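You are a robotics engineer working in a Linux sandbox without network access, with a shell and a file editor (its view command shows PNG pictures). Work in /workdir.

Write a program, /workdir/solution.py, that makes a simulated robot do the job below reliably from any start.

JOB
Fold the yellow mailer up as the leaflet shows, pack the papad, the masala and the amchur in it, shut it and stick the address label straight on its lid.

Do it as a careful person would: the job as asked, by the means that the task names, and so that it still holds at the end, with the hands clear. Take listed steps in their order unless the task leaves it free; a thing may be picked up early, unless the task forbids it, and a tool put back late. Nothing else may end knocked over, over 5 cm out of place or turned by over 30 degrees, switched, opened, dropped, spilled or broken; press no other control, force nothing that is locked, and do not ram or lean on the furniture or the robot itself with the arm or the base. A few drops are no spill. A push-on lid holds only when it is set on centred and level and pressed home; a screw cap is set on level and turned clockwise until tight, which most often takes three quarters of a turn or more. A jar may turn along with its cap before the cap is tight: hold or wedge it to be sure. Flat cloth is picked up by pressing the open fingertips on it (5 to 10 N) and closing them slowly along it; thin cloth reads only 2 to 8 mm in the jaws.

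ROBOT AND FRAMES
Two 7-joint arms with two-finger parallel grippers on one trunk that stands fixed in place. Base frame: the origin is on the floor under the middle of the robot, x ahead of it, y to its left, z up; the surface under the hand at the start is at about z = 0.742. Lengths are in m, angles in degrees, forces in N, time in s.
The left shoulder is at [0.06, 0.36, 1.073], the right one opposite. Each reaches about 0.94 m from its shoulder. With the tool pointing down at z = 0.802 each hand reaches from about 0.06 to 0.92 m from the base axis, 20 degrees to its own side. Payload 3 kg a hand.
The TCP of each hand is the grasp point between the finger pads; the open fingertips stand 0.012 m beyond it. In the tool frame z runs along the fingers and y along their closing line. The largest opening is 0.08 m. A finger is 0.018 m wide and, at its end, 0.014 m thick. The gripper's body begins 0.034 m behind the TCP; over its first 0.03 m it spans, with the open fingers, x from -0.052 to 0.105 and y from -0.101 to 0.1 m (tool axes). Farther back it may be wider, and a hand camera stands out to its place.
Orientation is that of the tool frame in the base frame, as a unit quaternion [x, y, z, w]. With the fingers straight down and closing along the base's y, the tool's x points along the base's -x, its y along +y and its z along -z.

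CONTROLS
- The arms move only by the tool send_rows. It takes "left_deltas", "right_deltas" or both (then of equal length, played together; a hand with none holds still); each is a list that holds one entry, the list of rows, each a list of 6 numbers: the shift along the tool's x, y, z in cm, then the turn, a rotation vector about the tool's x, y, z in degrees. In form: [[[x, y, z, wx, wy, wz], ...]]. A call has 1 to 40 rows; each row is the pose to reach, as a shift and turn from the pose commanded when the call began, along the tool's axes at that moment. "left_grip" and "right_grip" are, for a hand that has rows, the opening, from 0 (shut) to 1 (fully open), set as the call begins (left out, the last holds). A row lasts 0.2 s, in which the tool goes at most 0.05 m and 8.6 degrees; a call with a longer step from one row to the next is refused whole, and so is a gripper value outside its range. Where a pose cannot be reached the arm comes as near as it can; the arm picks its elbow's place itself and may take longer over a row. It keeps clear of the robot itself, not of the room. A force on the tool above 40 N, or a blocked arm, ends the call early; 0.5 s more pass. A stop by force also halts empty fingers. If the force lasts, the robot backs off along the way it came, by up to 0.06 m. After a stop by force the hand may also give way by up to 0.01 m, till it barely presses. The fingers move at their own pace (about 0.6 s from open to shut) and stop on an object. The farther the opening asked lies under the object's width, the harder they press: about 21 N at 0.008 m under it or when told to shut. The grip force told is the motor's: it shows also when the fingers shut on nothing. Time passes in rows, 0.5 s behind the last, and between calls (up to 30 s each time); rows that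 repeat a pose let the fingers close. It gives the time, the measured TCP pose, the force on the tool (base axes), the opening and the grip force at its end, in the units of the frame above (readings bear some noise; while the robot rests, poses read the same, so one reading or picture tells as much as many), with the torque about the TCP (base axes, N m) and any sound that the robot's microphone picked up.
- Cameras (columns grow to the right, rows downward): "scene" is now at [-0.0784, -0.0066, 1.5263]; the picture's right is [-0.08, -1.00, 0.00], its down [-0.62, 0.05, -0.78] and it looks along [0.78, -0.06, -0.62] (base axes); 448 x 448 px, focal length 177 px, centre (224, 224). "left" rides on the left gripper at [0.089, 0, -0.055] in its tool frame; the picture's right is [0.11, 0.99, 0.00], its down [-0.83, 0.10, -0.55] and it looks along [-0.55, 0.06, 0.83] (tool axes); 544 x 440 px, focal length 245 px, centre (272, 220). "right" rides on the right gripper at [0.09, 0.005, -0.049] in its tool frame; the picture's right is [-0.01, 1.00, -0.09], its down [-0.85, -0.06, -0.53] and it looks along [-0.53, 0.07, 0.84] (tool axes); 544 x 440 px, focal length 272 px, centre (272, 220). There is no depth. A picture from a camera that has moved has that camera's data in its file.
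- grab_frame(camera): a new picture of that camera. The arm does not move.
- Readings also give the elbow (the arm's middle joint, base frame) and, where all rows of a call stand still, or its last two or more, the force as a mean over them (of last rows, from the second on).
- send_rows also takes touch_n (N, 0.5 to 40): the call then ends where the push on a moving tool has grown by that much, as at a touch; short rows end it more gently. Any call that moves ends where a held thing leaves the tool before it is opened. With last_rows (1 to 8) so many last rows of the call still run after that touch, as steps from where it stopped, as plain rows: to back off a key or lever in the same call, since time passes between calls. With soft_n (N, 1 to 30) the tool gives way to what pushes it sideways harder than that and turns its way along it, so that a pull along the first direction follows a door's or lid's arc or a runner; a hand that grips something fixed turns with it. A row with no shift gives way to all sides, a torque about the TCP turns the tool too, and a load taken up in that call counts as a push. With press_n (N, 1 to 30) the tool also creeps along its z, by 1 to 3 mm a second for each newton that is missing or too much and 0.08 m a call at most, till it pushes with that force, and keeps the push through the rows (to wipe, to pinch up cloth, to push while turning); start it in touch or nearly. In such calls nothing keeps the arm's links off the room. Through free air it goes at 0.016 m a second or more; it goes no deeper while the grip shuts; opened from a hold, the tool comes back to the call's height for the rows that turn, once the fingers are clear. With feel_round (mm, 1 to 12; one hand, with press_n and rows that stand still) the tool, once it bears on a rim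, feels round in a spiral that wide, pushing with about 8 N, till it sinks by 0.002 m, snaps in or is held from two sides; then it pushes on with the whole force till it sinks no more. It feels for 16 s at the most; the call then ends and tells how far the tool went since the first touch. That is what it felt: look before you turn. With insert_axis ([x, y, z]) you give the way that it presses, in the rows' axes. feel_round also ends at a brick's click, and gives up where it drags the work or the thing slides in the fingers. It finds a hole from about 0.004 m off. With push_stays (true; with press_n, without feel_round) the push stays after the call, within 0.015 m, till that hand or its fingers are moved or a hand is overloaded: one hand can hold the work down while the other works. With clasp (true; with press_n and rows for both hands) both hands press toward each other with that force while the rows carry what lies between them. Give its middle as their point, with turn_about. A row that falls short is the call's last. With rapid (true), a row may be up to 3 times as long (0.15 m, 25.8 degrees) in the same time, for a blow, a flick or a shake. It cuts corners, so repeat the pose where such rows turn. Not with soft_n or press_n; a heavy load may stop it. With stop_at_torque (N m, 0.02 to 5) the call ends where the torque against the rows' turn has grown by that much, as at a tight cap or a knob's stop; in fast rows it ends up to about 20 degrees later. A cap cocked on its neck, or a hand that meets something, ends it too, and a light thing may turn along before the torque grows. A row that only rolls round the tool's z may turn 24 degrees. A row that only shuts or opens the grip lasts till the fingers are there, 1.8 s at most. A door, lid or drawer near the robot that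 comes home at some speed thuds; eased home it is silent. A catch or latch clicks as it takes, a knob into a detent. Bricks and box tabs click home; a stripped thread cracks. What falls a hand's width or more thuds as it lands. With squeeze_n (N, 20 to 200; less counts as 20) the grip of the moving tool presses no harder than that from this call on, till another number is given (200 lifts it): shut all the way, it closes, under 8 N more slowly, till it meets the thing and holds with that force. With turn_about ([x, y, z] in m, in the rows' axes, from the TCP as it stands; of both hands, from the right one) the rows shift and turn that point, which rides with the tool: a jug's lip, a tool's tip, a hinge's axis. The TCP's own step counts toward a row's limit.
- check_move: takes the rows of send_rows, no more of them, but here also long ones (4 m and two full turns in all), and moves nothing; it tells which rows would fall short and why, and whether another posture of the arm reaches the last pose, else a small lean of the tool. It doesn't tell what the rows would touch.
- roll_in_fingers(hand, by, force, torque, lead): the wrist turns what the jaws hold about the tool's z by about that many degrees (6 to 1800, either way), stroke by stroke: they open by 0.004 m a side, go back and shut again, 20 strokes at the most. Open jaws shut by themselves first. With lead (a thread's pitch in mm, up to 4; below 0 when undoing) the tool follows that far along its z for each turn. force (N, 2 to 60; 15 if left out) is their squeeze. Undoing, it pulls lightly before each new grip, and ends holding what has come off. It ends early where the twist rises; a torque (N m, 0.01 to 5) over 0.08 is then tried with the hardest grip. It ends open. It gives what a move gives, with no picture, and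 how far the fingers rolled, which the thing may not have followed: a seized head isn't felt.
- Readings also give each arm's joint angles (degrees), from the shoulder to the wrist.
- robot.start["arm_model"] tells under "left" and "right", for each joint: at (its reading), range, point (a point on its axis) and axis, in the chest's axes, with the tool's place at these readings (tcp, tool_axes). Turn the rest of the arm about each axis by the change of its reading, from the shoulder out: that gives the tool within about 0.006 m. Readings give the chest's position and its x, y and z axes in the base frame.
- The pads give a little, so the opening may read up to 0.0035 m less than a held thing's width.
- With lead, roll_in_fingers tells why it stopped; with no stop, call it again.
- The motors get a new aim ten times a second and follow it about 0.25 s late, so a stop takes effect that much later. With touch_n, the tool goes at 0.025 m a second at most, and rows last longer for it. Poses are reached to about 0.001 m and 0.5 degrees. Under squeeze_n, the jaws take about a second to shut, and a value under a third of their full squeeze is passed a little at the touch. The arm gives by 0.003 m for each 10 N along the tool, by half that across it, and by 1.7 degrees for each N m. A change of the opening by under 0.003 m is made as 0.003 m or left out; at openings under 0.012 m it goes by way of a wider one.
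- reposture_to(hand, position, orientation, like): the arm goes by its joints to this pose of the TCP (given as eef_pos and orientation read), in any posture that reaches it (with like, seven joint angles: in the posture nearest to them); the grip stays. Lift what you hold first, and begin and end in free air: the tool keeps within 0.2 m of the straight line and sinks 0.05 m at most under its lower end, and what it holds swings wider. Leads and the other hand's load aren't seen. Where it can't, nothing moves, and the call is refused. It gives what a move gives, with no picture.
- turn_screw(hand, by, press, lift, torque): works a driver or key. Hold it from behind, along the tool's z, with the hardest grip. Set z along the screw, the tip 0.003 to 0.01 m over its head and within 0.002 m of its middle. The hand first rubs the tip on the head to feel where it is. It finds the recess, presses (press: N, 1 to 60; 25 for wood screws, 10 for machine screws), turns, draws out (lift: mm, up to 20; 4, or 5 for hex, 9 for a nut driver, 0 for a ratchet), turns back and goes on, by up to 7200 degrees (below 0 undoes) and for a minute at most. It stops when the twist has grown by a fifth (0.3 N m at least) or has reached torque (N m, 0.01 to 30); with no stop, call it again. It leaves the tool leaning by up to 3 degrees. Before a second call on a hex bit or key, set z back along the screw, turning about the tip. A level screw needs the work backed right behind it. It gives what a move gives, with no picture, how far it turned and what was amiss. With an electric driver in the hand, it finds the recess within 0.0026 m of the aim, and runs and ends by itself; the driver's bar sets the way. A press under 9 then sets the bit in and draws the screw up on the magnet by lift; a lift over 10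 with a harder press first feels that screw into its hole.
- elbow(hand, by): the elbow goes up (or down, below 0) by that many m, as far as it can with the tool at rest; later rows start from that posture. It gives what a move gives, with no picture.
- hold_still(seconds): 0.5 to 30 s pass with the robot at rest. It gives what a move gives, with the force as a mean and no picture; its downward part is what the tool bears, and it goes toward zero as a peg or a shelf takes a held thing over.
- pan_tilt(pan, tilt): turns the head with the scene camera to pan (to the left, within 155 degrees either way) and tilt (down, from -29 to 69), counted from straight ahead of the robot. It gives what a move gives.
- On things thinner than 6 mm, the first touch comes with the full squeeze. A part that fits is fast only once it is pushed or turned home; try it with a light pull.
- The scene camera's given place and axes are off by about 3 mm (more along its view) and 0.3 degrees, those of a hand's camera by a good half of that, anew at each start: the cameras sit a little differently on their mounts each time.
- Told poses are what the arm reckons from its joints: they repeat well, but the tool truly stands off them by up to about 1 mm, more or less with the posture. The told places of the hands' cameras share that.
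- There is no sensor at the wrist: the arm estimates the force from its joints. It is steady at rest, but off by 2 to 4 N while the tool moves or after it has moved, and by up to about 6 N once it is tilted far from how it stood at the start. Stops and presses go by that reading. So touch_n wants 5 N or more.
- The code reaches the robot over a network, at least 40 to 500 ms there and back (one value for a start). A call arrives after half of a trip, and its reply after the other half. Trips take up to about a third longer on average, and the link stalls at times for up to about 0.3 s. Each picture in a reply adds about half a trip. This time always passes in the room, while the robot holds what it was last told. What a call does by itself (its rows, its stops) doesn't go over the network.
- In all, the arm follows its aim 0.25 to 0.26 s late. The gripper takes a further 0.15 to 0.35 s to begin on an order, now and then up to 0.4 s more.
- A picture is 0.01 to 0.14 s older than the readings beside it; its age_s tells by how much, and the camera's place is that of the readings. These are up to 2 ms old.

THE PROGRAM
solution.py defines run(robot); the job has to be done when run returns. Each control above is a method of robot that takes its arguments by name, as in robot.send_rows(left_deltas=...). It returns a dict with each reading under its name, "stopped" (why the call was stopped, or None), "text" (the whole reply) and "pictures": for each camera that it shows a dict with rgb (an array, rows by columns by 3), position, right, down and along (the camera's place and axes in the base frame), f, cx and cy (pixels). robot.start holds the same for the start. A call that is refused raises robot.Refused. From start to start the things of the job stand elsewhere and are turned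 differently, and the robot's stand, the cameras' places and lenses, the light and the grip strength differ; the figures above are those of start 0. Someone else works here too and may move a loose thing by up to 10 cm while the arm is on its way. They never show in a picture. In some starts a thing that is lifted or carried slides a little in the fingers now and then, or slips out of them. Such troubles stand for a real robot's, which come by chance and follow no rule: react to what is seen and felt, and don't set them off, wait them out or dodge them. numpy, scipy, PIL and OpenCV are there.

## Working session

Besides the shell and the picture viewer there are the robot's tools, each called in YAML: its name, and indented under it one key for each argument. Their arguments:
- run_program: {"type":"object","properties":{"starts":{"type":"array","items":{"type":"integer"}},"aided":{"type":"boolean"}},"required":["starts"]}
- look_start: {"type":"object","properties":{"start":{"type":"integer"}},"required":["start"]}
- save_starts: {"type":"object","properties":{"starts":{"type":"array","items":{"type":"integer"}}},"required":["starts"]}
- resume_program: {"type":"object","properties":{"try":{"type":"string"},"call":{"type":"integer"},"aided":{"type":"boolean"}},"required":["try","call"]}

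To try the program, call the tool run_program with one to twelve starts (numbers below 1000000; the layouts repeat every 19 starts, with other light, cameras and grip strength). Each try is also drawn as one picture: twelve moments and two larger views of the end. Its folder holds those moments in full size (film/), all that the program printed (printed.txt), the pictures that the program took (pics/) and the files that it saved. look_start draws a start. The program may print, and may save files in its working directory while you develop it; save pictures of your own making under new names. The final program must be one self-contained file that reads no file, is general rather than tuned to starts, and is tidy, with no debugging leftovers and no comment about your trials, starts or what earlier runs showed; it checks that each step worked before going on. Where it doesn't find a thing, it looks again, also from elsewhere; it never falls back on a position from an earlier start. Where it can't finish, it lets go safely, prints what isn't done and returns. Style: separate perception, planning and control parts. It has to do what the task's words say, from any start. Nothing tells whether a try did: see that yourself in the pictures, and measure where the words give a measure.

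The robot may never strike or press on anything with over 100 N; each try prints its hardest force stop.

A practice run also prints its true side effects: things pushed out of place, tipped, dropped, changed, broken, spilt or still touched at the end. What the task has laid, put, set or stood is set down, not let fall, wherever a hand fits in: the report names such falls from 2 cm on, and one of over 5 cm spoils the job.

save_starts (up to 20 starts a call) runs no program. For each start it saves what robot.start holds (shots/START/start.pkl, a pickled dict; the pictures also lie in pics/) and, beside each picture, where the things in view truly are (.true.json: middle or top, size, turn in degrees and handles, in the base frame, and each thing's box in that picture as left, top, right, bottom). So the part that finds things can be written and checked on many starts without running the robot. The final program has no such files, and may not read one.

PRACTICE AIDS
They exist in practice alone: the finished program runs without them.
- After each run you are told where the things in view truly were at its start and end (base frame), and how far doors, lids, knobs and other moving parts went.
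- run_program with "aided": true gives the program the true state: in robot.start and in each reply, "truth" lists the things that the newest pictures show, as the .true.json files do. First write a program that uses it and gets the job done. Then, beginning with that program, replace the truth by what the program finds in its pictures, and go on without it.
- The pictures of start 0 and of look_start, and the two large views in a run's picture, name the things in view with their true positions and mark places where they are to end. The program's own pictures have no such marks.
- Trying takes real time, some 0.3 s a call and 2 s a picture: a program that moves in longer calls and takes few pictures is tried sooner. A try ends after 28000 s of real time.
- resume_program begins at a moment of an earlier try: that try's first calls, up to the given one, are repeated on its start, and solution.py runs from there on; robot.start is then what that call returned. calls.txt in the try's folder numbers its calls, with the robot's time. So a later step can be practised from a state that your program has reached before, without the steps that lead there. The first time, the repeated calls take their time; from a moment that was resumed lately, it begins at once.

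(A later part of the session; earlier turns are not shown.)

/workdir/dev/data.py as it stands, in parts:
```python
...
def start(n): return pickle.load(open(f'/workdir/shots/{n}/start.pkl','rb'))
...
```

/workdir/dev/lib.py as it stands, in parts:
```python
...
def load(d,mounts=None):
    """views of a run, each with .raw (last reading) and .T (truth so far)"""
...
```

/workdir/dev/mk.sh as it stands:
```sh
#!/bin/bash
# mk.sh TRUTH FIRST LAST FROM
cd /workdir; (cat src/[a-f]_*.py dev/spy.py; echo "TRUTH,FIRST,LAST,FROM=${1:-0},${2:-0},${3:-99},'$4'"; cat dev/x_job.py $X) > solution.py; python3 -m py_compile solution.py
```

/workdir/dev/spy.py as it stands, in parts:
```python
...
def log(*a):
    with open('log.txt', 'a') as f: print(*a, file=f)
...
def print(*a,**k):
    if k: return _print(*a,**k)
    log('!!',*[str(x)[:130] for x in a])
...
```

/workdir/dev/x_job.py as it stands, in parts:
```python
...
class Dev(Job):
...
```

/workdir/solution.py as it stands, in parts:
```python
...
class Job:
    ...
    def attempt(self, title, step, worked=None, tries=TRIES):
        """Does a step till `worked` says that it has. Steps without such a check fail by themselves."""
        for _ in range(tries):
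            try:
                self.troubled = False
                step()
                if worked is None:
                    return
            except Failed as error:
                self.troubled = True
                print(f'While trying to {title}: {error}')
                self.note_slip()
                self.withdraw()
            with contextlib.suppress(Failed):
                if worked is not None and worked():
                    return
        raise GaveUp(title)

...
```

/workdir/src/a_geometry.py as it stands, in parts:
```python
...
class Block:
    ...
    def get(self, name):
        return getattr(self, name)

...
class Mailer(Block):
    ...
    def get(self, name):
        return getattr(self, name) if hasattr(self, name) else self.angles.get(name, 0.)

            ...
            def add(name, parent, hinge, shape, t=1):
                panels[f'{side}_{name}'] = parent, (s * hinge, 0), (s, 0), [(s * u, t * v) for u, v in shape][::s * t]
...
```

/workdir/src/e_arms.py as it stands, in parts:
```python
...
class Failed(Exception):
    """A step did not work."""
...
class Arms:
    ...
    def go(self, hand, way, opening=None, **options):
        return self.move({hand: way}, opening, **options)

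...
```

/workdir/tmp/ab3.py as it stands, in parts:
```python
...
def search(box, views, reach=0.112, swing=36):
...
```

View /workdir/tmp/a.png

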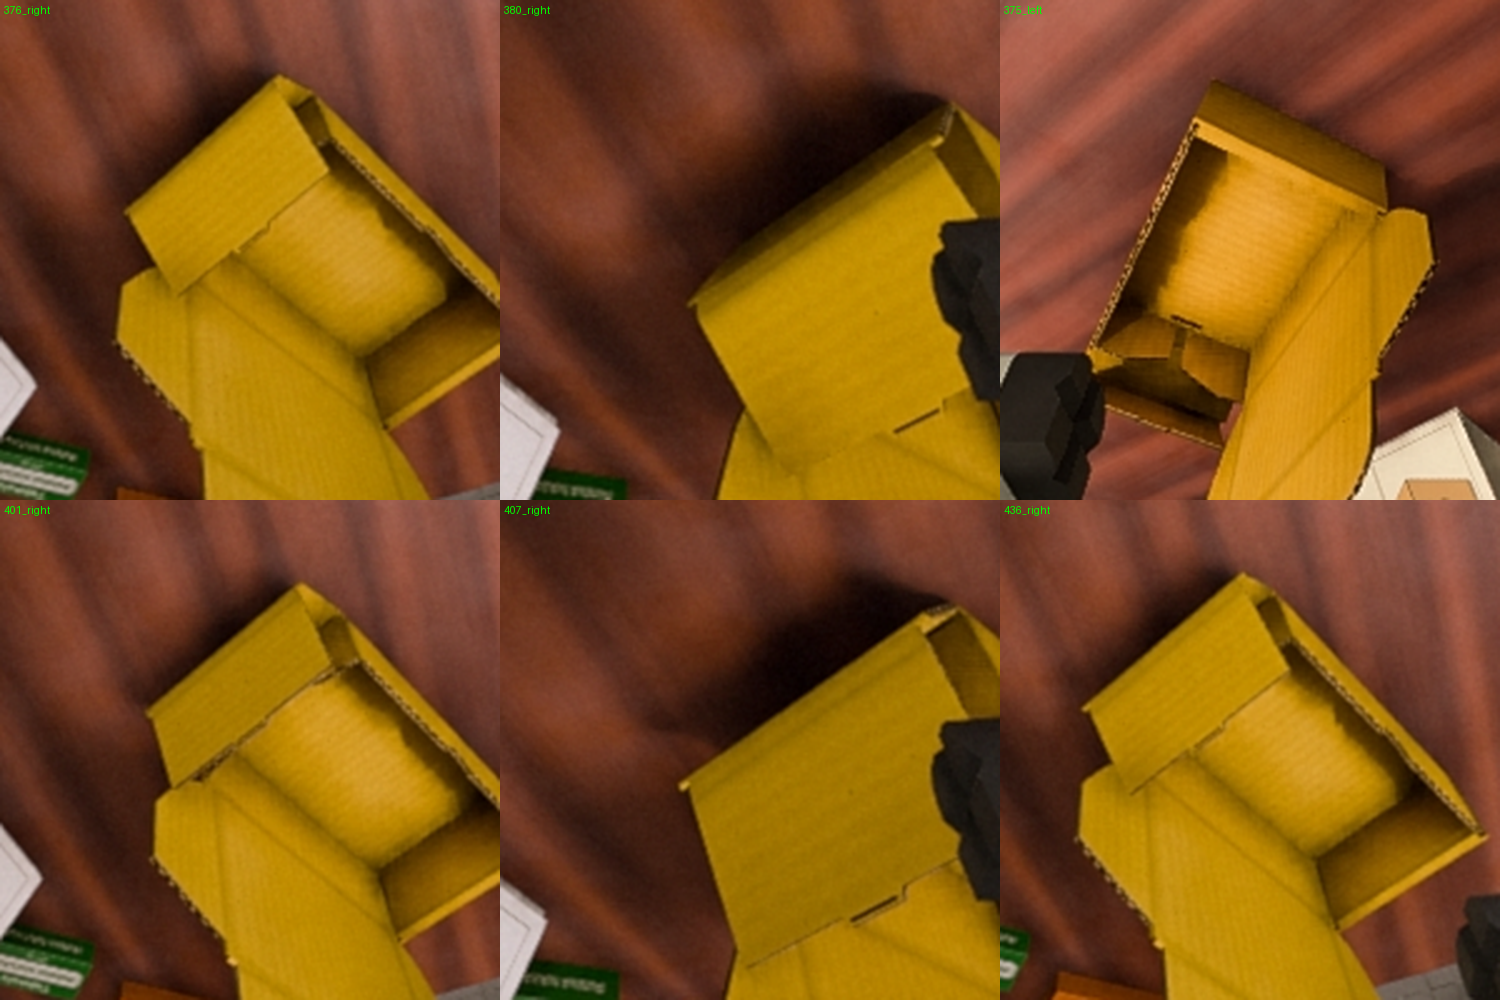

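```bash
cd /workdir && cat > dev/x_abort.py <<'E'

_init=Dev.__init__
def _init2(s,robot):
    _init(s,robot); go=s.go; done=set()
    def go2(hand,way,opening=None,**k):
        if opening==0.028 and k.get('step')==0.002 and hand not in done:
            done.add(hand); a=s.arms.aim[hand]; go(hand,a+(way-a)*0.5,0.036,step=0.002); raise Failed('injected abort')
        return go(hand,way,opening,**k)
    s.go=go2
Dev.__init__=_init2
_fs=find_side
def find_side(b,v,hand):
    r=_fs(b,v,hand); log('  side',hand,*[f'{r.get(hand+"_"+p):.0f}' for p in ('outer','rim','inner')]); return r
E
X=dev/x_abort.py dev/mk.sh 0 0 12; grep -n "def find_side" -A22 src/*.py | cut -d- -f3-; grep -n "^RIM\|^CARD\|^FINGER\|^JAWS" src/*.py; grep -n "def tip_pose" -A12 src/a_geometry.py; grep -n "def follow_mailer" -A32 src/*.py | cut -d- -f3-
```

```text
src/b_fit.py:265:def find_side(box, views, side):
    """The mailer as it is given, or with a side panel unrolled as far as shows best."""
    hinges, models = box.carried_by(side + '_outer'), [box]
    for outer, curl in ((0, 0), (0, 25), (0, 50), (25, 55), (50, 55), (50, 75), (50, 95), (50, 115)):
        guess = box.but(**dict(zip(hinges, (outer, curl / 3, 2 * curl / 3))))
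        models.append(fit_edges(guess, dict.fromkeys(hinges[::2], 7), views, card_edge, (8, 5, 3, 2, 1), only=hinges)[0])
    return max(models, key=lambda model: panel_quality(model, views, hinges[0]))


def lid_is_shut(box, views):
    """Whether the top of the box is one plain face, with no edge or gap across it."""
    half = np.array([box.length / 2 - 0.018, box.width / 2 - 0.008])
    points, roughness = box.to_base(lift(plane_grid(-half, half, 0.002), box.height + 0.002)), []
    for view in views:
        colours = cv2.GaussianBlur(view.colours(points), (0, 0), 1)
        slope = np.linalg.norm(np.gradient(colours, axis=(0, 1)), axis=(0, -1)) / (np.linalg.norm(colours, axis=-1) + 1)
        roughness.append(np.percentile(slope * view.shows(points), 97))
    return np.median(roughness) < 0.08


def find_open_lid(box, views):
    """The mailer with its lid at the angle at which the tuck flap shows best."""
    turned = [box.but(lid=angle) for angle in range(0, 73, 3)]
src/a_geometry.py:29:FINGER = 0.014                      # thickness of a finger
src/a_geometry.py:30:JAWS = 0.08                         # widest opening
src/a_geometry.py:31:CARD = 0.003                        # thickness of the mailer's card
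src/a_geometry.py:32:RIM = 0.0066                        # width of the strip on top of a double wall
79:def tip_pose(point, yaw, lean=(0, 0), offset=(0, 0, 0)):
80-    """The pose that brings the middle of the fingers' end, plus an offset in tool axes, to a point."""
81-    pose = np.array([0, 0, 0, yaw, *lean], float)
82-    pose[:3] = point - tool_axes(pose) @ (np.add(offset, (0, 0, TIP)))
83-    return pose
84-
85-
86-def tip_of(pose):
87-    return pose[:3] + tool_axes(pose)[:, 2] * TIP
88-
89-
90-def shifted(pose, by):
91-    return pose + np.r_[by, 0, 0, 0]
src/b_fit.py:291:def follow_mailer(box, views, loose):
    """Finds the mailer again, even if it has been moved. Returns it and the quality of the match."""
    box = box.but(front=min(box.get('front'), box.front_rest))
    fits = [fit_mailer(guess, views, loose) for guess in (box, search_place(box, views))]
    return max(((model, quality(found, 150)) for model, found in fits), key=lambda fit: fit[1])
```

run_program:
  starts: [148,167,152,154,147]
  aided: true

```text
start 148: the program ran to its end; ended at 887 s after 473 calls; force stops 3, the hardest at 53 N; side effects: none; picture: runs/102_start148/film.png
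truly, at the start (base frame, m): yellow mailer middle [0.492, -0.24, 0.749], turned 34.0 degrees; papad middle [0.432, 0.181, 0.757], turned 159.0 degrees; yellow mailer inside top [0.489, -0.236, 0.751], turned 34.0 degrees; masala middle [0.62, 0.139, 0.757], turned -125.0 degrees; amchur middle [0.61, 0.037, 0.758], turned -157.0 degrees; address label middle [0.507, -0.499, 0.823], turned -143.0 degrees; yellow mailer left front ear middle [0.443, -0.369, 0.749], turned to -0.0 degrees (shut 90.0, open 0.0); label feeder middle [0.535, -0.535, 0.785], turned -143.0 degrees; yellow mailer left outer wall middle [0.393, -0.307, 0.749], turned to -0.0 degrees (shut 90.0, open 0.0); yellow mailer left wall top middle [0.369, -0.324, 0.749], turned to -0.0 degrees (shut 90.0, open 0.0); yellow mailer front wall middle [0.537, -0.306, 0.749], turned to 0.0 degrees (shut 90.0, open 0.0); yellow mailer left inner wall middle [0.345, -0.34, 0.749], turned to 0.0 degrees (shut 90.0, open 0.0); yellow mailer left back ear middle [0.354, -0.239, 0.749], turned to 0.0 degrees (shut 90.0, open 0.0); yellow mailer back wall middle [0.446, -0.174, 0.749], turned to -0.0 degrees (shut 90.0, open 0.0); yellow mailer right front ear middle [0.629, -0.241, 0.749], turned to -0.0 degrees (shut 90.0, open 0.0); yellow mailer right outer wall middle [0.59, -0.172, 0.749], turned to -0.0 degrees (shut 90.0, open 0.0)
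truly, at the end (base frame, m): yellow mailer middle [0.508, 0.006, 0.749], turned -78.0 degrees; papad middle [0.747, 0.143, 0.757], turned 122.0 degrees; yellow mailer inside top [0.512, 0.007, 0.751], turned -78.0 degrees; masala middle [0.781, 0.028, 0.757], turned -58.0 degrees; amchur middle [0.826, 0.157, 0.758], turned 122.0 degrees; address label middle [0.507, -0.499, 0.823], turned -143.0 degrees; yellow mailer left lid wing middle [0.539, 0.115, 0.854], turned to -1.3 degrees (shut 90.0, open 0.0); yellow mailer tuck flap middle [0.559, 0.017, 0.929], turned to 0.0 degrees (shut 90.0, open 0.0); yellow mailer right lid wing middle [0.582, -0.081, 0.854], turned to 0.1 degrees (shut 90.0, open 0.0); yellow mailer right inner wall middle [0.531, -0.1, 0.815], turned to 28.9 degrees (shut 90.0, open 0.0); yellow mailer left wall top middle [0.489, 0.093, 0.802], turned to 81.6 degrees (shut 90.0, open 0.0); yellow mailer right wall top middle [0.535, -0.117, 0.793], turned to 53.4 degrees (shut 90.0, open 0.0); yellow mailer lid middle [0.561, 0.017, 0.854], turned to 2.9 degrees (shut 90.0, open 0.0); yellow mailer left outer wall middle [0.488, 0.097, 0.776], turned to 89.5 degrees (shut 90.0, open 0.0); yellow mailer left inner wall middle [0.49, 0.09, 0.777], turned to 97.5 degrees (shut 90.0, open 0.0); yellow mailer right front ear middle [0.498, -0.09, 0.774], turned to 86.3 degrees (shut 90.0, open 0.0)
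truly, parts that move: yellow mailer left front ear turns from 90 (shut) to 0 (open) degrees: -0 at the start, -10.2 to 138.5 on the way, 89.5 at the end; yellow mailer left outer wall turns from 90 (shut) to 0 (open) degrees: -0 at the start, -0 to 92 on the way, 89.5 at the end; yellow mailer left wall top turns from 90 (shut) to 0 (open) degrees: -0 at the start, -0.1 to 81.9 on the way, 81.6 at the end; yellow mailer front wall turns from 90 (shut) to 0 (open) degrees: 0 at the start, 0 to 139.5 on the way, 90 at the end; yellow mailer left inner wall turns from 90 (shut) to 0 (open) degrees: 0 at the start, 0 to 127 on the way, 97.5 at the end; yellow mailer left back ear turns from 90 (shut) to 0 (open) degrees: 0 at the start, -6.9 to 139.2 on the way, 89.5 at the end; yellow mailer back wall turns from 90 (shut) to 0 (open) degrees: -0 at the start, -0 to 88.6 on the way, 88.6 at the end; yellow mailer right front ear turns from 90 (shut) to 0 (open) degrees: -0 at the start, -10.2 to 137.9 on the way, 86.3 at the end

start 167: the program ran to its end; ended at 719 s after 366 calls; force stops 3, the hardest at 114 N; side effects: none; picture: runs/102_start167/film.png
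truly, at the start (base frame, m): yellow mailer middle [0.492, -0.24, 0.749], turned 34.0 degrees; papad middle [0.432, 0.181, 0.757], turned 159.0 degrees; yellow mailer inside top [0.489, -0.236, 0.751], turned 34.0 degrees; masala middle [0.62, 0.139, 0.757], turned -125.0 degrees; amchur middle [0.61, 0.037, 0.758], turned -157.0 degrees; address label middle [0.507, -0.499, 0.823], turned -143.0 degrees; yellow mailer right lid wing middle [0.485, -0.052, 0.749], turned to 0.0 degrees (shut 90.0, open 0.0); label feeder middle [0.535, -0.535, 0.785], turned -143.0 degrees; yellow mailer left front ear middle [0.443, -0.369, 0.749], turned to -0.0 degrees (shut 90.0, open 0.0); yellow mailer tuck flap middle [0.36, -0.047, 0.749], turned to -0.0 degrees (shut 90.0, open 0.0); yellow mailer front wall middle [0.537, -0.306, 0.749], turned to 0.0 degrees (shut 90.0, open 0.0); yellow mailer right back ear middle [0.54, -0.111, 0.749], turned to 0.0 degrees (shut 90.0, open 0.0); yellow mailer left outer wall middle [0.393, -0.307, 0.749], turned to -0.0 degrees (shut 90.0, open 0.0); yellow mailer lid middle [0.402, -0.109, 0.749], turned to -0.0 degrees (shut 90.0, open 0.0); yellow mailer left wall top middle [0.369, -0.324, 0.749], turned to -0.0 degrees (shut 90.0, open 0.0); yellow mailer left inner wall middle [0.345, -0.34, 0.749], turned to 0.0 degrees (shut 90.0, open 0.0)
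truly, at the end (base frame, m): yellow mailer middle [0.47, -0.075, 0.749], turned -73.0 degrees; papad middle [0.717, 0.166, 0.757], turned 77.0 degrees; yellow mailer inside top [0.474, -0.074, 0.751], turned -73.0 degrees; masala middle [0.776, 0.08, 0.757], turned 33.0 degrees; amchur middle [0.574, 0.217, 0.758], turned 77.0 degrees; address label middle [0.507, -0.499, 0.823], turned -143.0 degrees; yellow mailer left lid wing middle [0.511, 0.043, 0.852], turned to -1.4 degrees (shut 90.0, open 0.0); yellow mailer right lid wing middle [0.571, -0.149, 0.852], turned to 0.0 degrees (shut 90.0, open 0.0); yellow mailer left inner wall middle [0.438, 0.027, 0.81], turned to 65.2 degrees (shut 90.0, open 0.0); yellow mailer tuck flap middle [0.552, -0.049, 0.926], turned to 0.0 degrees (shut 90.0, open 0.0); yellow mailer left wall top middle [0.432, 0.046, 0.793], turned to 32.2 degrees (shut 90.0, open 0.0); yellow mailer left front ear middle [0.409, 0.003, 0.778], turned to 81.1 degrees (shut 90.0, open 0.0); yellow mailer right front ear middle [0.464, -0.174, 0.778], turned to 82.0 degrees (shut 90.0, open 0.0); yellow mailer left outer wall middle [0.437, 0.03, 0.77], turned to 49.6 degrees (shut 90.0, open 0.0); yellow mailer lid middle [0.541, -0.053, 0.852], turned to 3.6 degrees (shut 90.0, open 0.0); yellow mailer left back ear middle [0.477, 0.025, 0.779], turned to 80.3 degrees (shut 90.0, open 0.0)
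truly, parts that move: yellow mailer right lid wing turns from 90 (shut) to 0 (open) degrees: 0 at the start, 0 to 0.1 on the way, 0 at the end; yellow mailer left front ear turns from 90 (shut) to 0 (open) degrees: -0 at the start, -11 to 137.2 on the way, 81.1 at the end; yellow mailer tuck flap turns from 90 (shut) to 0 (open) degrees: -0 at the start, -0 to -0 on the way, 0 at the end; yellow mailer front wall turns from 90 (shut) to 0 (open) degrees: 0 at the start, 0 to 139.8 on the way, 80.8 at the end; yellow mailer right back ear turns from 90 (shut) to 0 (open) degrees: 0 at the start, -6.5 to 136.9 on the way, 80.6 at the end; yellow mailer left outer wall turns from 90 (shut) to 0 (open) degrees: -0 at the start, -0 to 90.5 on the way, 49.6 at the end; yellow mailer lid turns from 90 (shut) to 0 (open) degrees: -0 at the start, -0 to 13.1 on the way, 3.6 at the end; yellow mailer left wall top turns from 90 (shut) to 0 (open) degrees: -0 at the start, -0.1 to 50 on the way, 32.2 at the end

start 152: the program ran to its end; ended at 755 s after 349 calls; force stops 2, the hardest at 54 N; side effects: none; picture: runs/102_start152/film.png
truly, at the start (base frame, m): yellow mailer middle [0.52, -0.26, 0.744], turned -100.0 degrees; papad middle [0.598, 0.066, 0.751], turned 90.0 degrees; yellow mailer inside top [0.524, -0.261, 0.745], turned -100.0 degrees; masala middle [0.573, 0.168, 0.752], turned -62.0 degrees; amchur middle [0.802, -0.16, 0.753], turned -111.0 degrees; address label middle [0.692, -0.547, 0.818], turned -119.0 degrees; yellow mailer right outer wall middle [0.497, -0.384, 0.744], turned to -0.0 degrees (shut 90.0, open 0.0); yellow mailer right front ear middle [0.418, -0.358, 0.744], turned to -0.0 degrees (shut 90.0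, open 0.0); yellow mailer right wall top middle [0.491, -0.418, 0.744], turned to -0.0 degrees (shut 90.0, open 0.0); yellow mailer right back ear middle [0.58, -0.387, 0.744], turned to 0.0 degrees (shut 90.0, open 0.0); yellow mailer front wall middle [0.438, -0.245, 0.744], turned to -0.0 degrees (shut 90.0, open 0.0); yellow mailer right inner wall middle [0.485, -0.452, 0.744], turned to -0.0 degrees (shut 90.0, open 0.0); yellow mailer back wall middle [0.603, -0.275, 0.744], turned to -0.0 degrees (shut 90.0, open 0.0); yellow mailer right lid wing middle [0.665, -0.395, 0.744], turned to 0.0 degrees (shut 90.0, open 0.0); yellow mailer lid middle [0.684, -0.29, 0.744], turned to -0.0 degrees (shut 90.0, open 0.0); yellow mailer left outer wall middle [0.543, -0.136, 0.744], turned to -0.0 degrees (shut 90.0, open 0.0)
truly, at the end (base frame, m): yellow mailer middle [0.596, -0.018, 0.744], turned -73.0 degrees; papad middle [0.625, -0.465, 0.751], turned -54.0 degrees; yellow mailer inside top [0.6, -0.017, 0.745], turned -73.0 degrees; masala middle [0.831, -0.402, 0.752], turned 171.0 degrees; amchur middle [0.843, -0.313, 0.753], turned 172.0 degrees; address label middle [0.692, -0.547, 0.818], turned -119.0 degrees; yellow mailer left lid wing middle [0.639, 0.106, 0.855], turned to 0.0 degrees (shut 90.0, open 0.0); yellow mailer left inner wall middle [0.56, 0.098, 0.822], turned to 67.9 degrees (shut 90.0, open 0.0); yellow mailer right lid wing middle [0.702, -0.097, 0.855], turned to 0.0 degrees (shut 90.0, open 0.0); yellow mailer left wall top middle [0.555, 0.113, 0.795], turned to 7.7 degrees (shut 90.0, open 0.0); yellow mailer tuck flap middle [0.685, 0.009, 0.932], turned to 0.0 degrees (shut 90.0, open 0.0); yellow mailer right front ear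 middle [0.591, -0.118, 0.777], turned to 81.9 degrees (shut 90.0, open 0.0); yellow mailer left front ear middle [0.535, 0.062, 0.777], turned to 81.2 degrees (shut 90.0, open 0.0); yellow mailer left outer wall middle [0.562, 0.092, 0.768], turned to 49.5 degrees (shut 90.0, open 0.0); yellow mailer left back ear middle [0.604, 0.084, 0.778], turned to 79.4 degrees (shut 90.0, open 0.0); yellow mailer lid middle [0.67, 0.005, 0.855], turned to 2.7 degrees (shut 90.0, open 0.0)
truly, parts that move: yellow mailer right outer wall turns from 90 (shut) to 0 (open) degrees: -0 at the start, -1.3 to -0 on the way, 0 at the end; yellow mailer right front ear turns from 90 (shut) to 0 (open) degrees: -0 at the start, -12.3 to 139.2 on the way, 81.9 at the end; yellow mailer right wall top turns from 90 (shut) to 0 (open) degrees: -0 at the start, -0.2 to 0.4 on the way, -0.2 at the end; yellow mailer right back ear turns from 90 (shut) to 0 (open) degrees: 0 at the start, -6.8 to 137.2 on the way, 81.1 at the end; yellow mailer front wall turns from 90 (shut) to 0 (open) degrees: -0 at the start, -0 to 140.8 on the way, 81.4 at the end; yellow mailer right inner wall turns from 90 (shut) to 0 (open) degrees: -0 at the start, -0 to 0.6 on the way, 0.1 at the end; yellow mailer back wall turns from 90 (shut) to 0 (open) degrees: -0 at the start, -0 to 81.5 on the way, 75.9 at the end; yellow mailer right lid wing turns from 90 (shut) to 0 (open) degrees: 0 at the start, 0 to 0 on the way, 0 at the end

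start 154: the program ran to its end; ended at 666 s after 331 calls; force stops 2, the hardest at 52 N; side effects: none; picture: runs/102_start154/film.png
truly, at the start (base frame, m): yellow mailer middle [0.556, -0.086, 0.736], turned -105.0 degrees; papad middle [0.75, 0.143, 0.743], turned 168.0 degrees; yellow mailer inside top [0.56, -0.087, 0.737], turned -105.0 degrees; masala middle [0.517, 0.314, 0.745], turned 95.0 degrees; amchur middle [0.418, 0.195, 0.744], turned 73.0 degrees; address label middle [0.656, -0.448, 0.81], turned -117.0 degrees; yellow mailer right back ear middle [0.6, -0.215, 0.736], turned to 0.0 degrees (shut 90.0, open 0.0); yellow mailer right lid wing middle [0.677, -0.225, 0.736], turned to 0.0 degrees (shut 90.0, open 0.0); yellow mailer right outer wall middle [0.524, -0.204, 0.736], turned to -0.0 degrees (shut 90.0, open 0.0); yellow mailer right wall top middle [0.516, -0.233, 0.736], turned to -0.0 degrees (shut 90.0, open 0.0); yellow mailer back wall middle [0.631, -0.106, 0.736], turned to -0.0 degrees (shut 90.0, open 0.0); yellow mailer left inner wall middle [0.603, 0.089, 0.736], turned to 0.0 degrees (shut 90.0, open 0.0); yellow mailer right inner wall middle [0.509, -0.261, 0.736], turned to 0.0 degrees (shut 90.0, open 0.0); yellow mailer lid middle [0.704, -0.126, 0.736], turned to -0.0 degrees (shut 90.0, open 0.0); yellow mailer left wall top middle [0.596, 0.061, 0.736], turned to -0.0 degrees (shut 90.0, open 0.0); yellow mailer left front ear middle [0.512, 0.044, 0.736], turned to -0.0 degrees (shut 90.0, open 0.0)
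truly, at the end (base frame, m): yellow mailer middle [0.547, -0.043, 0.736], turned -73.0 degrees; papad middle [0.76, 0.186, 0.743], turned 143.0 degrees; yellow mailer inside top [0.551, -0.041, 0.737], turned -73.0 degrees; masala middle [0.517, 0.314, 0.745], turned 95.0 degrees; amchur middle [0.423, 0.31, 0.744], turned 97.0 degrees; address label middle [0.656, -0.448, 0.81], turned -117.0 degrees; yellow mailer left lid wing middle [0.587, 0.077, 0.836], turned to 1.6 degrees (shut 90.0, open 0.0); yellow mailer left inner wall middle [0.513, 0.07, 0.803], turned to 68.9 degrees (shut 90.0, open 0.0); yellow mailer right lid wing middle [0.648, -0.119, 0.836], turned to 0.0 degrees (shut 90.0, open 0.0); yellow mailer tuck flap middle [0.632, -0.016, 0.906], turned to -0.0 degrees (shut 90.0, open 0.0); yellow mailer left wall top middle [0.508, 0.083, 0.78], turned to 9.6 degrees (shut 90.0, open 0.0); yellow mailer right front ear middle [0.542, -0.143, 0.765], turned to 82.2 degrees (shut 90.0, open 0.0); yellow mailer left front ear middle [0.486, 0.038, 0.765], turned to 80.9 degrees (shut 90.0, open 0.0); yellow mailer left outer wall middle [0.514, 0.065, 0.756], turned to 49.4 degrees (shut 90.0, open 0.0); yellow mailer left back ear middle [0.553, 0.059, 0.766], turned to 79.8 degrees (shut 90.0, open 0.0); yellow mailer right back ear middle [0.609, -0.124, 0.766], turned to 80.0 degrees (shut 90.0, open 0.0)
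truly, parts that move: yellow mailer right back ear turns from 90 (shut) to 0 (open) degrees: 0 at the start, -6.9 to 136.5 on the way, 80 at the end; yellow mailer right lid wing turns from 90 (shut) to 0 (open) degrees: 0 at the start, 0 to 0 on the way, 0 at the end; yellow mailer right outer wall turns from 90 (shut) to 0 (open) degrees: -0 at the start, -1.1 to 0.1 on the way, 0.1 at the end; yellow mailer right wall top turns from 90 (shut) to 0 (open) degrees: -0 at the start, -0.2 to 0.3 on the way, -0.2 at the end; yellow mailer back wall turns from 90 (shut) to 0 (open) degrees: -0 at the start, -0 to 81.6 on the way, 76.9 at the end; yellow mailer left inner wall turns from 90 (shut) to 0 (open) degrees: 0 at the start, 0 to 130.1 on the way, 68.9 at the end; yellow mailer right inner wall turns from 90 (shut) to 0 (open) degrees: 0 at the start, 0 to 0.6 on the way, 0.1 at the end; yellow mailer lid turns from 90 (shut) to 0 (open) degrees: -0 at the start, -0 to 12.4 on the way, 0.4 at the end

start 147: the program ran to its end; ended at 649 s after 304 calls; force stops 2, the hardest at 56 N; side effects: none; picture: runs/102_start147/film.png
truly, at the start (base frame, m): yellow mailer middle [0.519, 0.13, 0.75], turned -119.0 degrees; papad middle [0.534, 0.441, 0.757], turned -22.0 degrees; yellow mailer inside top [0.523, 0.128, 0.752], turned -119.0 degrees; masala middle [0.685, 0.381, 0.759], turned 148.0 degrees; amchur middle [0.445, 0.396, 0.758], turned -7.0 degrees; address label middle [0.748, -0.248, 0.824], turned -48.0 degrees; label feeder middle [0.782, -0.218, 0.786], turned -48.0 degrees; yellow mailer right lid wing middle [0.614, -0.039, 0.75], turned to 0.0 degrees (shut 90.0, open 0.0); yellow mailer tuck flap middle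 [0.731, 0.012, 0.75], turned to -0.0 degrees (shut 90.0, open 0.0); yellow mailer lid middle [0.663, 0.05, 0.75], turned to -0.0 degrees (shut 90.0, open 0.0); yellow mailer right back ear middle [0.536, -0.006, 0.75], turned to 0.0 degrees (shut 90.0, open 0.0); yellow mailer back wall middle [0.592, 0.089, 0.75], turned to -0.0 degrees (shut 90.0, open 0.0); yellow mailer left front ear middle [0.501, 0.266, 0.75], turned to -0.0 degrees (shut 90.0, open 0.0); yellow mailer right wall top middle [0.444, -0.005, 0.75], turned to -0.0 degrees (shut 90.0, open 0.0); yellow mailer right outer wall middle [0.46, 0.025, 0.75], turned to -0.0 degrees (shut 90.0, open 0.0); yellow mailer left inner wall middle [0.61, 0.293, 0.75], turned to -0.0 degrees (shut 90.0, open 0.0)
truly, at the end (base frame, m): yellow mailer middle [0.526, -0.032, 0.75], turned -78.0 degrees; papad middle [0.534, 0.441, 0.757], turned -22.0 degrees; yellow mailer inside top [0.53, -0.031, 0.752], turned -78.0 degrees; masala middle [0.685, 0.381, 0.759], turned 148.0 degrees; amchur middle [0.445, 0.396, 0.758], turned -7.0 degrees; address label middle [0.748, -0.248, 0.824], turned -48.0 degrees; yellow mailer left lid wing middle [0.581, 0.083, 0.86], turned to -1.3 degrees (shut 90.0, open 0.0); yellow mailer left inner wall middle [0.502, 0.082, 0.826], turned to 70.1 degrees (shut 90.0, open 0.0); yellow mailer right lid wing middle [0.622, -0.116, 0.86], turned to 0.0 degrees (shut 90.0, open 0.0); yellow mailer tuck flap middle [0.615, -0.014, 0.936], turned to -0.0 degrees (shut 90.0, open 0.0); yellow mailer left wall top middle [0.499, 0.097, 0.799], turned to 4.3 degrees (shut 90.0, open 0.0); yellow mailer right front ear middle [0.51, -0.127, 0.782], turned to 83.1 degrees (shut 90.0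, open 0.0); yellow mailer left front ear middle [0.474, 0.05, 0.782], turned to 81.2 degrees (shut 90.0, open 0.0); yellow mailer left outer wall middle [0.504, 0.076, 0.774], turned to 49.8 degrees (shut 90.0, open 0.0); yellow mailer lid middle [0.601, -0.017, 0.86], turned to 3.2 degrees (shut 90.0, open 0.0); yellow mailer left back ear middle [0.545, 0.065, 0.784], turned to 79.8 degrees (shut 90.0, open 0.0)
truly, parts that move: yellow mailer right lid wing turns from 90 (shut) to 0 (open) degrees: 0 at the start, 0 to 0 on the way, 0 at the end; yellow mailer tuck flap turns from 90 (shut) to 0 (open) degrees: -0 at the start, -0 to -0 on the way, -0 at the end; yellow mailer lid turns from 90 (shut) to 0 (open) degrees: -0 at the start, -0 to 12.6 on the way, 3.2 at the end; yellow mailer right back ear turns from 90 (shut) to 0 (open) degrees: 0 at the start, -6.7 to 136.4 on the way, 79.9 at the end; yellow mailer back wall turns from 90 (shut) to 0 (open) degrees: -0 at the start, -0 to 81.5 on the way, 76.2 at the end; yellow mailer left front ear turns from 90 (shut) to 0 (open) degrees: -0 at the start, -12.2 to 137.7 on the way, 81.2 at the end; yellow mailer right wall top turns from 90 (shut) to 0 (open) degrees: -0 at the start, -0.2 to 0.4 on the way, -0.2 at the end; yellow mailer right outer wall turns from 90 (shut) to 0 (open) degrees: -0 at the start, -1.3 to 0.1 on the way, 0.1 at the end
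```

```bash
cd /workdir && cp tmp/solution_098.py solution.py; for s in 167 148 152 154 147; do echo "--- $s"; sed -n '/== 10 /,$p' runs/102_start$s/log.txt | grep -v "^  table\|^  edge" | sed 's/the force on the tool passed its limit at/F/; s/While trying to //' | cut -c1-105 | grep -v "ready\|watch"; done
```

```text
--- 167
== 10 @272 t=583 roll_side
[285] roll_side -0.1,0.3,-0.1 q0.64 rfe=82/75
!! roll the left wall over: injected abort
  side left 46 32 47
[316] roll_side 0.1,-0.5,0.3 q0.63 rfe=82/75 lr=9/32 li=65/47
[326] STOP ['go2+3', 'roll_side+15'] in row 3 (left hand): F 49 
!! roll the left wall over: stopped in row 3 (left hand): F 49 N (the reading
  side left 46 32 47
[348] roll_side 0.3,-0.4,0.1 q0.64 rfe=82/75 lr=9/32 li=65/47
[350] STOP ['go2+3', 'feel_edge+4'] in row 4 (left hand): F 114
[357] STOP ['go2+3', 'roll_side+15'] in row 3 (left hand): F 50 
!! roll the left wall over: stopped in row 3 (left hand): F 50 N (the reading
  side left 50 32 60
FAILED roll the left wall over
--- 148
== 10 @270 t=582 roll_side
[283] roll_side 0.5,0.6,0.5 q0.66
!! roll the left wall over: injected abort
  side left 46 32 46
[313] roll_side -0.4,0.4,-0.0 q0.64 lr=8/32 li=66/46
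[323] STOP ['go2+3', 'roll_side+15'] in row 2 (left hand): F 53 
!! roll the left wall over: stopped in row 2 (left hand): F 53 N (the reading
  side left 47 25 50
[346] roll_side 0.3,0.3,0.8 q0.65 lr=7/25 li=66/50
[377] ## ['go2+3', 'push+4'] heard click
  side left 90 90 90
== 11 @385 t=758 roll_side
[399] roll_side -1.7,0.0,-0.4 q0.74 lr=82/90 li=98/90
!! roll the right wall over: injected abort
  side right 50 25 51
[430] roll_side -1.8,0.5,-0.1 q0.67 lr=82/90 li=98/90 rr=53/25 ri=19/51
[440] STOP ['go2+3', 'roll_side+15'] in row 3 (right hand): F 48
!! roll the right wall over: stopped in row 3 (right hand): F 48 N (the readi
  side right 50 32 56
[462] roll_side -1.9,0.4,-0.1 q0.68 lr=82/90 li=98/90 rr=53/32
[464] STOP ['go2+3', 'roll_side+15'] in row 5 (right hand): F 52
!! roll the right wall over: stopped in row 5 (right hand): F 52 N (the readi
  side right 50 32 56
FAILED roll the right wall over
--- 152
== 10 @250 t=598 roll_side
[266] roll_side -0.3,0.1,0.2 q0.70
!! roll the left wall over: injected abort
  side left 48 25 51
[297] roll_side 1.0,-0.1,0.3 q0.71 lr=8/25 li=68/51
[307] STOP ['go2+3', 'roll_side+15'] in row 2 (left hand): F 54 
!! roll the left wall over: stopped in row 2 (left hand): F 54 N (the reading
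  side left 48 18 57
[330] roll_side 0.2,-0.5,-0.0 q0.70 lr=8/18 li=68/57
[340] STOP ['go2+3', 'roll_side+15'] in row 2 (left hand): F 52 
!! roll the left wall over: stopped in row 2 (left hand): F 52 N (the reading
  side left 48 18 57
FAILED roll the left wall over
--- 154
== 10 @233 t=513 roll_side
[246] roll_side 0.0,0.2,-0.1 q0.67
!! roll the left wall over: injected abort
  side left 46 32 44
[278] roll_side 0.9,-0.0,0.5 q0.65 lr=3/32 li=69/44
[288] STOP ['go2+3', 'roll_side+15'] in row 3 (left hand): F 52 
!! roll the left wall over: stopped in row 3 (left hand): F 52 N (the reading
  side left 46 32 46
[312] roll_side 1.0,-0.3,0.4 q0.64 lr=5/32 li=69/46
[322] STOP ['go2+3', 'roll_side+15'] in row 3 (left hand): F 49 
!! roll the left wall over: stopped in row 3 (left hand): F 49 N (the reading
  side left 47 32 50
FAILED roll the left wall over
--- 147
== 10 @207 t=492 roll_side
[220] roll_side 0.8,-0.2,0.1 q0.70
!! roll the left wall over: injected abort
  side left 47 25 50
[251] roll_side 1.3,-0.4,0.5 q0.69 lr=4/25 li=70/50
[261] STOP ['go2+3', 'roll_side+15'] in row 2 (left hand): F 56 
!! roll the left wall over: stopped in row 2 (left hand): F 56 N (the reading
  side left 47 25 51
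[285] roll_side 1.1,-0.5,0.0 q0.69 lr=4/25 li=70/51
[295] STOP ['go2+3', 'roll_side+15'] in row 2 (left hand): F 54 
!! roll the left wall over: stopped in row 2 (left hand): F 54 N (the reading
  side left 47 25 51
FAILED roll the left wall over
```

```bash
cd /workdir && python3 dev/calls.py 102_167 286 296 l | sed 's/go2+[0-9]//'; python3 dev/calls.py 102_167 317 327 l| sed 's/go2+[0-9]//'; python3 dev/calls.py 102_167 345 358 lj| sed 's/go2+[0-9]//'; python3 dev/calls.py 102_148 347 358 l| sed 's/go2+[0-9]//'; python3 dev/calls.py 102_148 400 410 r| sed 's/go2+[0-9]//';  python3 dev/calls.py 102_148 463 466 r| sed 's/go2+[0-9]//'; python3 - <<'E'
import json
for l in open('/workdir/runs/102_start167/raw.jsonl'):
    r=json.loads(l)
    if r['n'] in (317,318,349,350): print({k:v for k,v in r.items() if k in ('n','time','stopped') or k.startswith('left') and 'elbow' not in k and 'finger' not in k or k=='right_force'}, [k for k in r if not k.startswith(('left','right'))] if r['n']==350 else '')
E
```

```text
L/2 92.8 W/2 53.8 H 52.8
286  l:-245.7,-21.9,0.0 F-2,-2,8 w43.6/0 f=84 rbe=81 rfe=82
287  l:-238.3,-22.8,0.4 F-5,-2,0 w43.2/0
288  l:-195.0,-22.2,33.0 F-0,1,1 w43.6/0 lfe=81 li=56 lo=4 lt=17
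289  l:-147.5,-22.3,70.8 F-1,-0,-0 w43.9/0 lbe=80 li=53 lo=50
290  l:-88.5,-21.8,64.9 F-2,-0,1 w43.6/0 lbe=90 lfe=90 li=57 lo=90 lt=19
291  l:-84.6,-22.5,61.0 F-1,-2,3 w43.9/0 li=68 lt=22
292  l:-81.6,-22.2,47.9 F1,-0,3 w43.9/0 li=89 lt=24
293  l:-81.8,-22.6,28.4 F3,1,2 w44.3/1 li=117 lo=88 lt=21
294  l:-81.3,-22.3,25.1 F1,-1,2 w36.4/1 li=124
295 withdraw+6 l:-81.8,-22.6,94.4 F0,-1,0 w36.4/0 lbe=80 lfe=81 li=65 lo=49 lt=9
296 withdraw+6 l:-82.0,-22.2,214.7 F1,1,-0 w36.4/0 l=4
L/2 92.8 W/2 53.8 H 52.8
317  l:-245.6,-22.5,-0.2 F-1,-1,8 w43.6/0 f=86 li=65 lo=47 lt=9 rbe=81 rfe=82
318  l:-237.1,-22.1,0.1 F0,-1,-0 w43.9/0
319  l:-234.3,-22.1,0.2 F-1,0,2 w43.9/0
320  l:-231.7,-22.6,0.2 F-1,-2,3 w43.6/0
321  l:-194.6,-22.2,31.7 F-0,0,0 w43.9/0 lfe=82
322  l:-147.8,-22.2,70.4 F1,-0,-1 w43.9/0
323  l:-88.6,-22.2,64.9 F2,-0,-0 w43.9/0 lfe=87 li=82 lo=75 lt=12
324  l:-84.5,-22.0,60.6 F1,-1,-0 w43.9/0 li=91
325  l:-80.1,-21.8,58.3 F-5,-4,27 w45.0/3 lo=78 lt=15
326  l:-79.7,-20.3,60.8 F2,1,3 w43.9/0 lo=77 STOP
327 press_again+4 l:-79.4,-21.0,59.4 F-0,-1,6 w44.3/1
L/2 92.8 W/2 53.8 H 52.8
345  l:-230.9,-41.8,114.6 F1,-0,-1 w79.9/0 j36,-6,1,161,1,24,8 b=78 f=85 li=65 lt=9 rbe=81 rfe=82
349  l:-243.8,-21.8,-0.6 F-3,-5,22 w43.9/0 j35,19,-1,157,1,4,49 lo=47
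350  l:-239.6,-21.8,-0.4 F0,1,-0 w43.9/0 j35,19,-1,156,2,4,49 STOP
351 press_again+4 l:-239.4,-22.2,-0.2 F1,0,0 w46.1/0 j35,19,-1,156,2,4,49 f=82 lfe=81
352  l:-194.7,-21.4,31.1 F-0,-1,-1 w42.8/0 j-1,21,37,157,23,-7,28
353  l:-147.3,-21.3,70.2 F1,-1,-1 w42.8/0 j15,14,26,152,20,5,38
354  l:-88.5,-21.2,64.7 F-0,-1,1 w42.8/0 j34,19,10,140,4,15,56 lfe=86 li=82 lo=75 lt=12
355  l:-84.3,-21.2,60.3 F-1,1,1 w42.8/0 j40,20,4,135,-3,25,64 li=91
356  l:-79.7,-21.5,58.8 F-4,-6,28 w43.9/3 j41,21,4,134,-4,26,65 li=93 lo=78 lt=24
357  l:-78.9,-20.4,56.9 F-2,-1,5 w43.2/1 j41,22,3,132,-4,27,66 M-0,2 t0 li=63 lo=71 lt=50 STOP
358 press_again+4 l:-78.7,-20.4,57.0 F-1,1,6 w43.6/1 j41,22,3,133,-4,27,66 M-0,2 t0 f=81
L/2 92.5 W/2 53.6 H 52.7
347  l:-244.0,-22.7,-0.1 F-3,-7,16 w43.4/0 f=76 li=66 lo=49 lt=7 rbe=80 rfe=81
348  l:-236.4,-22.6,0.2 F-8,-4,9 w42.9/0
349  l:-234.2,-22.5,0.3 F-7,-5,10 w42.9/0
350  l:-231.5,-22.6,0.1 F-8,-2,10 w42.9/0
351  l:-193.4,-23.2,29.7 F-1,-1,-1 w43.9/0 lfe=82
352  l:-146.6,-22.7,67.4 F-1,-0,1 w43.9/0 lbe=82 lo=51
353  l:-87.4,-23.5,63.3 F-2,-1,0 w43.9/0 lbe=86 lfe=86 li=84 lo=78 lt=10
354  l:-83.7,-22.3,58.9 F-2,-2,1 w43.9/0 li=93
355  l:-80.4,-23.0,45.4 F-1,-2,2 w43.9/0 li=106 lo=81 lt=13
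356  l:-74.8,-22.8,36.7 F7,-5,22 w45.0/4 f=78 lbe=98 lfe=107 li=113 lo=92 lt=7
357  l:-82.1,-22.3,22.3 F-9,-1,9 w28.6/6 M-3,2 t0 lbe=90 lfe=90 li=127 lt=22
358  l:-81.8,-21.9,21.4 F-8,1,7 w28.3/6 M-2,3 t0
L/2 92.5 W/2 53.6 H 52.7
400  r:246.0,-22.4,-0.1 F2,-5,8 w43.7/0 M-2,0 t0 f=90 lbe=89 lfe=90 li=98 lo=90 lt=82
401  r:237.3,-22.4,0.2 F4,-0,0 w43.4/0 M-2,0 t0
402  r:236.9,-22.0,0.4 F6,1,0 w42.9/0 M-2,0 t0
403  r:193.8,-21.7,32.0 F3,1,1 w43.7/0 ri=33 ro=4 rt=38
404  r:146.1,-22.2,70.0 F2,-1,-0 w43.7/0 rfe=86 ri=29 ro=50
405  r:86.3,-22.2,65.3 F1,-0,0 w43.7/0 rbe=90 rfe=90 ro=90 rt=44
406  r:82.4,-22.1,61.0 F1,-0,0 w43.9/0 rt=56
407  r:79.9,-22.1,47.4 F0,-0,2 w43.9/0 rt=79
408  r:80.4,-22.3,28.3 F-1,-1,2 w43.9/1 ri=35 rt=99
409  r:79.8,-22.3,25.3 F-2,-1,3 w36.1/1 ri=43
410 withdraw+6 r:80.8,-22.4,94.8 F-0,0,-1 w36.1/0 rfe=86 ri=19 ro=50 rt=53
L/2 92.5 W/2 53.6 H 52.7
463  r:75.3,-20.8,60.6 F5,-2,18 w43.7/0 M-3,2 t0 lbe=90 lfe=90 li=98 lo=90 lt=82 rfe=89 ri=26 ro=81 rt=86
464  r:82.0,-18.6,53.1 F0,-0,6 w44.2/1 M-4,2 t0 ri=32 ro=70 rt=81 STOP
465 press_again+4 r:82.2,-18.6,53.1 F1,-1,6 w44.2/1 M-4,2 t0
466 withdraw+6 r:82.6,-19.6,121.6 F0,-0,-2 w43.9/0 M-4,2 t0 f=90 ri=29 rt=53
{'n': 317, 'stopped': None, 'time': 647.4, 'left_eef_pos': [0.3752, 0.1528, 0.7602], 'left_orientation': [-0.145, 0.989, 0.006, -0.001], 'left_force': [-1.2, 0.4, 7.8], 'left_ft_torque': [-0.04, 0.04, 0.1], 'left_gripper_width': 0.0436, 'left_joint angles': [34.6, 19.0, -1.2, 156.8, -0.5, 4.7, 50.7], 'right_force': [-0.1, -4.0, 18.3], "left joints allow a turn about the tool's z of": [310.0, -120.0]} 
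{'n': 318, 'stopped': None, 'time': 648.9, 'left_eef_pos': [0.378, 0.1447, 0.7605], 'left_orientation': [-0.145, 0.989, 0.01, -0.001], 'left_force': [-0.7, -0.6, -0.2], 'left_ft_torque': [0.2, 0.09, 0.08], 'left_gripper_width': 0.0439, 'left_joint angles': [36.2, 19.3, -1.8, 155.5, -0.6, 6.1, 51.8], 'right_force': [0.6, -3.6, 18.1], "left joints allow a turn about the tool's z of": [310.0, -120.0]} 
{'n': 349, 'stopped': None, 'time': 693.1, 'left_eef_pos': [0.3764, 0.1513, 0.7598], 'left_orientation': [-0.145, 0.989, 0.0, 0.002], 'left_force': [-6.0, 1.3, 22.0], 'left_ft_torque': [0.05, 0.22, 0.13], 'left_gripper_width': 0.0439, 'left_joint angles': [34.6, 19.3, -0.8, 156.7, 1.4, 3.9, 49.2], 'right_force': [-0.3, -5.1, 20.4], "left joints allow a turn about the tool's z of": [310.0, -120.0]} 
{'n': 350, 'stopped': 'stopped in row 4 (left hand): the force on the tool passed its limit at 114 N (the readings are from after the stop); the commanded pose is now the measured one', 'time': 694.7, 'left_eef_pos': [0.3777, 0.1473, 0.76], 'left_orientation': [-0.143, 0.99, 0.001, 0.001], 'left_force': [0.6, -0.1, -0.1], 'left_ft_torque': [-0.02, 0.13, 0.09], 'left_gripper_width': 0.0439, 'left_joint angles': [35.0, 19.4, -0.7, 156.2, 1.6, 4.4, 49.3], 'right_force': [0.4, -1.6, 3.8], "left joints allow a turn about the tool's z of": [310.0, -120.0]} ['n', 'call', 'where', 'stopped', 'time', 'chest position', 'chest axes', 'head pan, tilt', 'stops so far', 'stopped in row 4 (left hand)', 'truth']
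```

```bash
cd /workdir && python3 - <<'E'
import json,glob,pickle,numpy as np,re,collections
m=pickle.load(open(sorted(glob.glob('shots/*/start.pkl'))[0],'rb'))['arm_model']['left']
print([j['range'] for j in (m['joints'] if isinstance(m,dict) and 'joints' in m else m)] if True else '')
rows=[]; big=[]; sw=collections.defaultdict(list); low=collections.defaultdict(list)
for d in sorted(glob.glob('runs/*')):
    n=d.split('/')[-1].replace('_start','_')
    if n[:3]<'068': continue
    try: R=[json.loads(l) for l in open(d+'/raw.jsonl')]
    except Exception: continue
    R=[r for r in R if 'left_joint angles' in r]
    for a,r in zip(R,R[1:]):
        w=[x.split('+')[0] for x in r['where'] if not x.startswith('go2')]
        if r.get('stopped'):
            k=re.search(r'\((\w+) hand\).*limit at (\d+)',r['stopped'])
            if k and int(k[2])>58: big.append((n,r['n'],w[:2],k[1],int(k[2]),[round(x) for x in r[k[1]+'_joint angles']]))
        if r['call']!='send_rows': continue
        for h in ('left','right'):
            j0,j=np.array(a[h+'_joint angles']),np.array(r[h+'_joint angles'])
            dp=np.linalg.norm(np.subtract(r[h+'_eef_pos'],a[h+'_eef_pos']))
            if abs(j[2]-j0[2])>12 and dp<0.07 and min(abs(j[1]),abs(j0[1]))>8: sw[(h,w[0],w[-1])].append((n,round(j[2]-j0[2]),round(j0[3]),round(j0[5])))
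            if abs(j[5])<14 and r[h+'_eef_pos'][2]<0.80: low[(h,w[-1])].append((round(j[5]),n))
print('hard stops'); [print(' ',b) for b in big]
print('swings'); [print(' ',k,len(v),v[-4:]) for k,v in sw.items()]
print('straight wrist near table'); [print(' ',k,len({n for _,n in v}),sorted({n:j for j,n in sorted(v,reverse=True)}.items(),key=lambda x:x[1])[:10]) for k,v in low.items()]
E
grep -n "def within_reach" -A14 src/*.py | cut -d- -f3-; grep -n "^def \|^class \|^[A-Z_]* =" src/d_2layout.py src/a_geometry.py | cut -c1-130 | tail -42
```

```text
src/d_2layout.py:25:def within_reach(hand, pose):
    """Leans a hand that points down toward its shoulder, about the fingertips, where the arm would be stretched."""
    arm = wrist_of(pose) - lift(shoulder(hand), SHOULDER_HEIGHT)
    excess = min(np.linalg.norm(arm) - STRETCHED, 0.05)
    if excess <= 0 or np.linalg.norm(pose[4:]) > 40:
        return pose
    return tip_pose(tip_of(pose), pose[3], pose[4:] - math.degrees(excess / 0.21) * unit(arm[:2]))


def ball_gap(block, balls):
    above = balls[..., 2] - block.z - block.height
    return (np.where(above > 0, np.hypot(np.maximum(block.gap(balls), 0), above), block.gap(balls)) - balls[..., 3]).min(-1)


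def clearance(points, balls):
src/d_2layout.py:110:def plan_drag(box, station, room, cartons):
src/d_2layout.py:136:def drag_poses(box, way, height):
src/d_2layout.py:145:def grip_pose(carton, hand):
src/d_2layout.py:153:def finger_room(carton, opening, others):
src/d_2layout.py:159:def grip_opening(carton, others):
src/d_2layout.py:164:def hand_gap(pose, opening, room, others):
src/d_2layout.py:169:def grip_cost(carton, hand, room, others):
src/d_2layout.py:175:def plan_clearing(carton, hand, room, others, tall):
src/d_2layout.py:196:def packing_hand(box, carton):
src/d_2layout.py:200:def standing_lid(box):
src/d_2layout.py:205:def plan_parking(carton, box, room, others, taken):
src/d_2layout.py:231:def plan_layout(box, room, cartons):
src/a_geometry.py:24:HANDS = ('left', 'right')
src/a_geometry.py:25:CAMERAS = HANDS + ('scene',)
src/a_geometry.py:26:OTHER = {'left': 'right', 'right': 'left'}
src/a_geometry.py:27:SIGN = {'left': -1, 'right': 1}     # the side of the mailer (its u axis) on which a hand works
src/a_geometry.py:28:TIP = 0.0127                        # from the TCP to the end of the fingers
src/a_geometry.py:29:FINGER = 0.014                      # thickness of a finger
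src/a_geometry.py:30:JAWS = 0.08                         # widest opening
src/a_geometry.py:31:CARD = 0.003                        # thickness of the mailer's card
src/a_geometry.py:32:RIM = 0.0066                        # width of the strip on top of a double wall
src/a_geometry.py:33:UP = np.array([0., 0., 1.])
src/a_geometry.py:34:DOWN = np.diag([-1., 1., -1.])
src/a_geometry.py:35:SQUARE = np.array([[-1, -1], [1, -1], [1, 1], [-1, 1]]) / 2
src/a_geometry.py:38:def unit(v):
src/a_geometry.py:43:def cs(angle):
src/a_geometry.py:47:def wrap(angle, period=360):
src/a_geometry.py:51:def turn(vector):
src/a_geometry.py:62:def rz(angle):
src/a_geometry.py:66:def tool_axes(pose):
src/a_geometry.py:71:def pose_of(position, axes, near_yaw):
src/a_geometry.py:79:def tip_pose(point, yaw, lean=(0, 0), offset=(0, 0, 0)):
src/a_geometry.py:86:def tip_of(pose):
src/a_geometry.py:90:def shifted(pose, by):
src/a_geometry.py:94:def raised(pose, by):
src/a_geometry.py:98:def shoulder(hand):
src/a_geometry.py:102:def bearing(hand, point):
src/a_geometry.py:108:def lift(flat, z):
src/a_geometry.py:114:def hand_balls(pose, opening):
src/a_geometry.py:125:class ArmModel:
src/a_geometry.py:169:class Block:
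src/a_geometry.py:209:class Mailer(Block):Traceback (most recent call last):
  File "<stdin>", line 3, in <module>
TypeError: string indices must be integers, not 'str'
```

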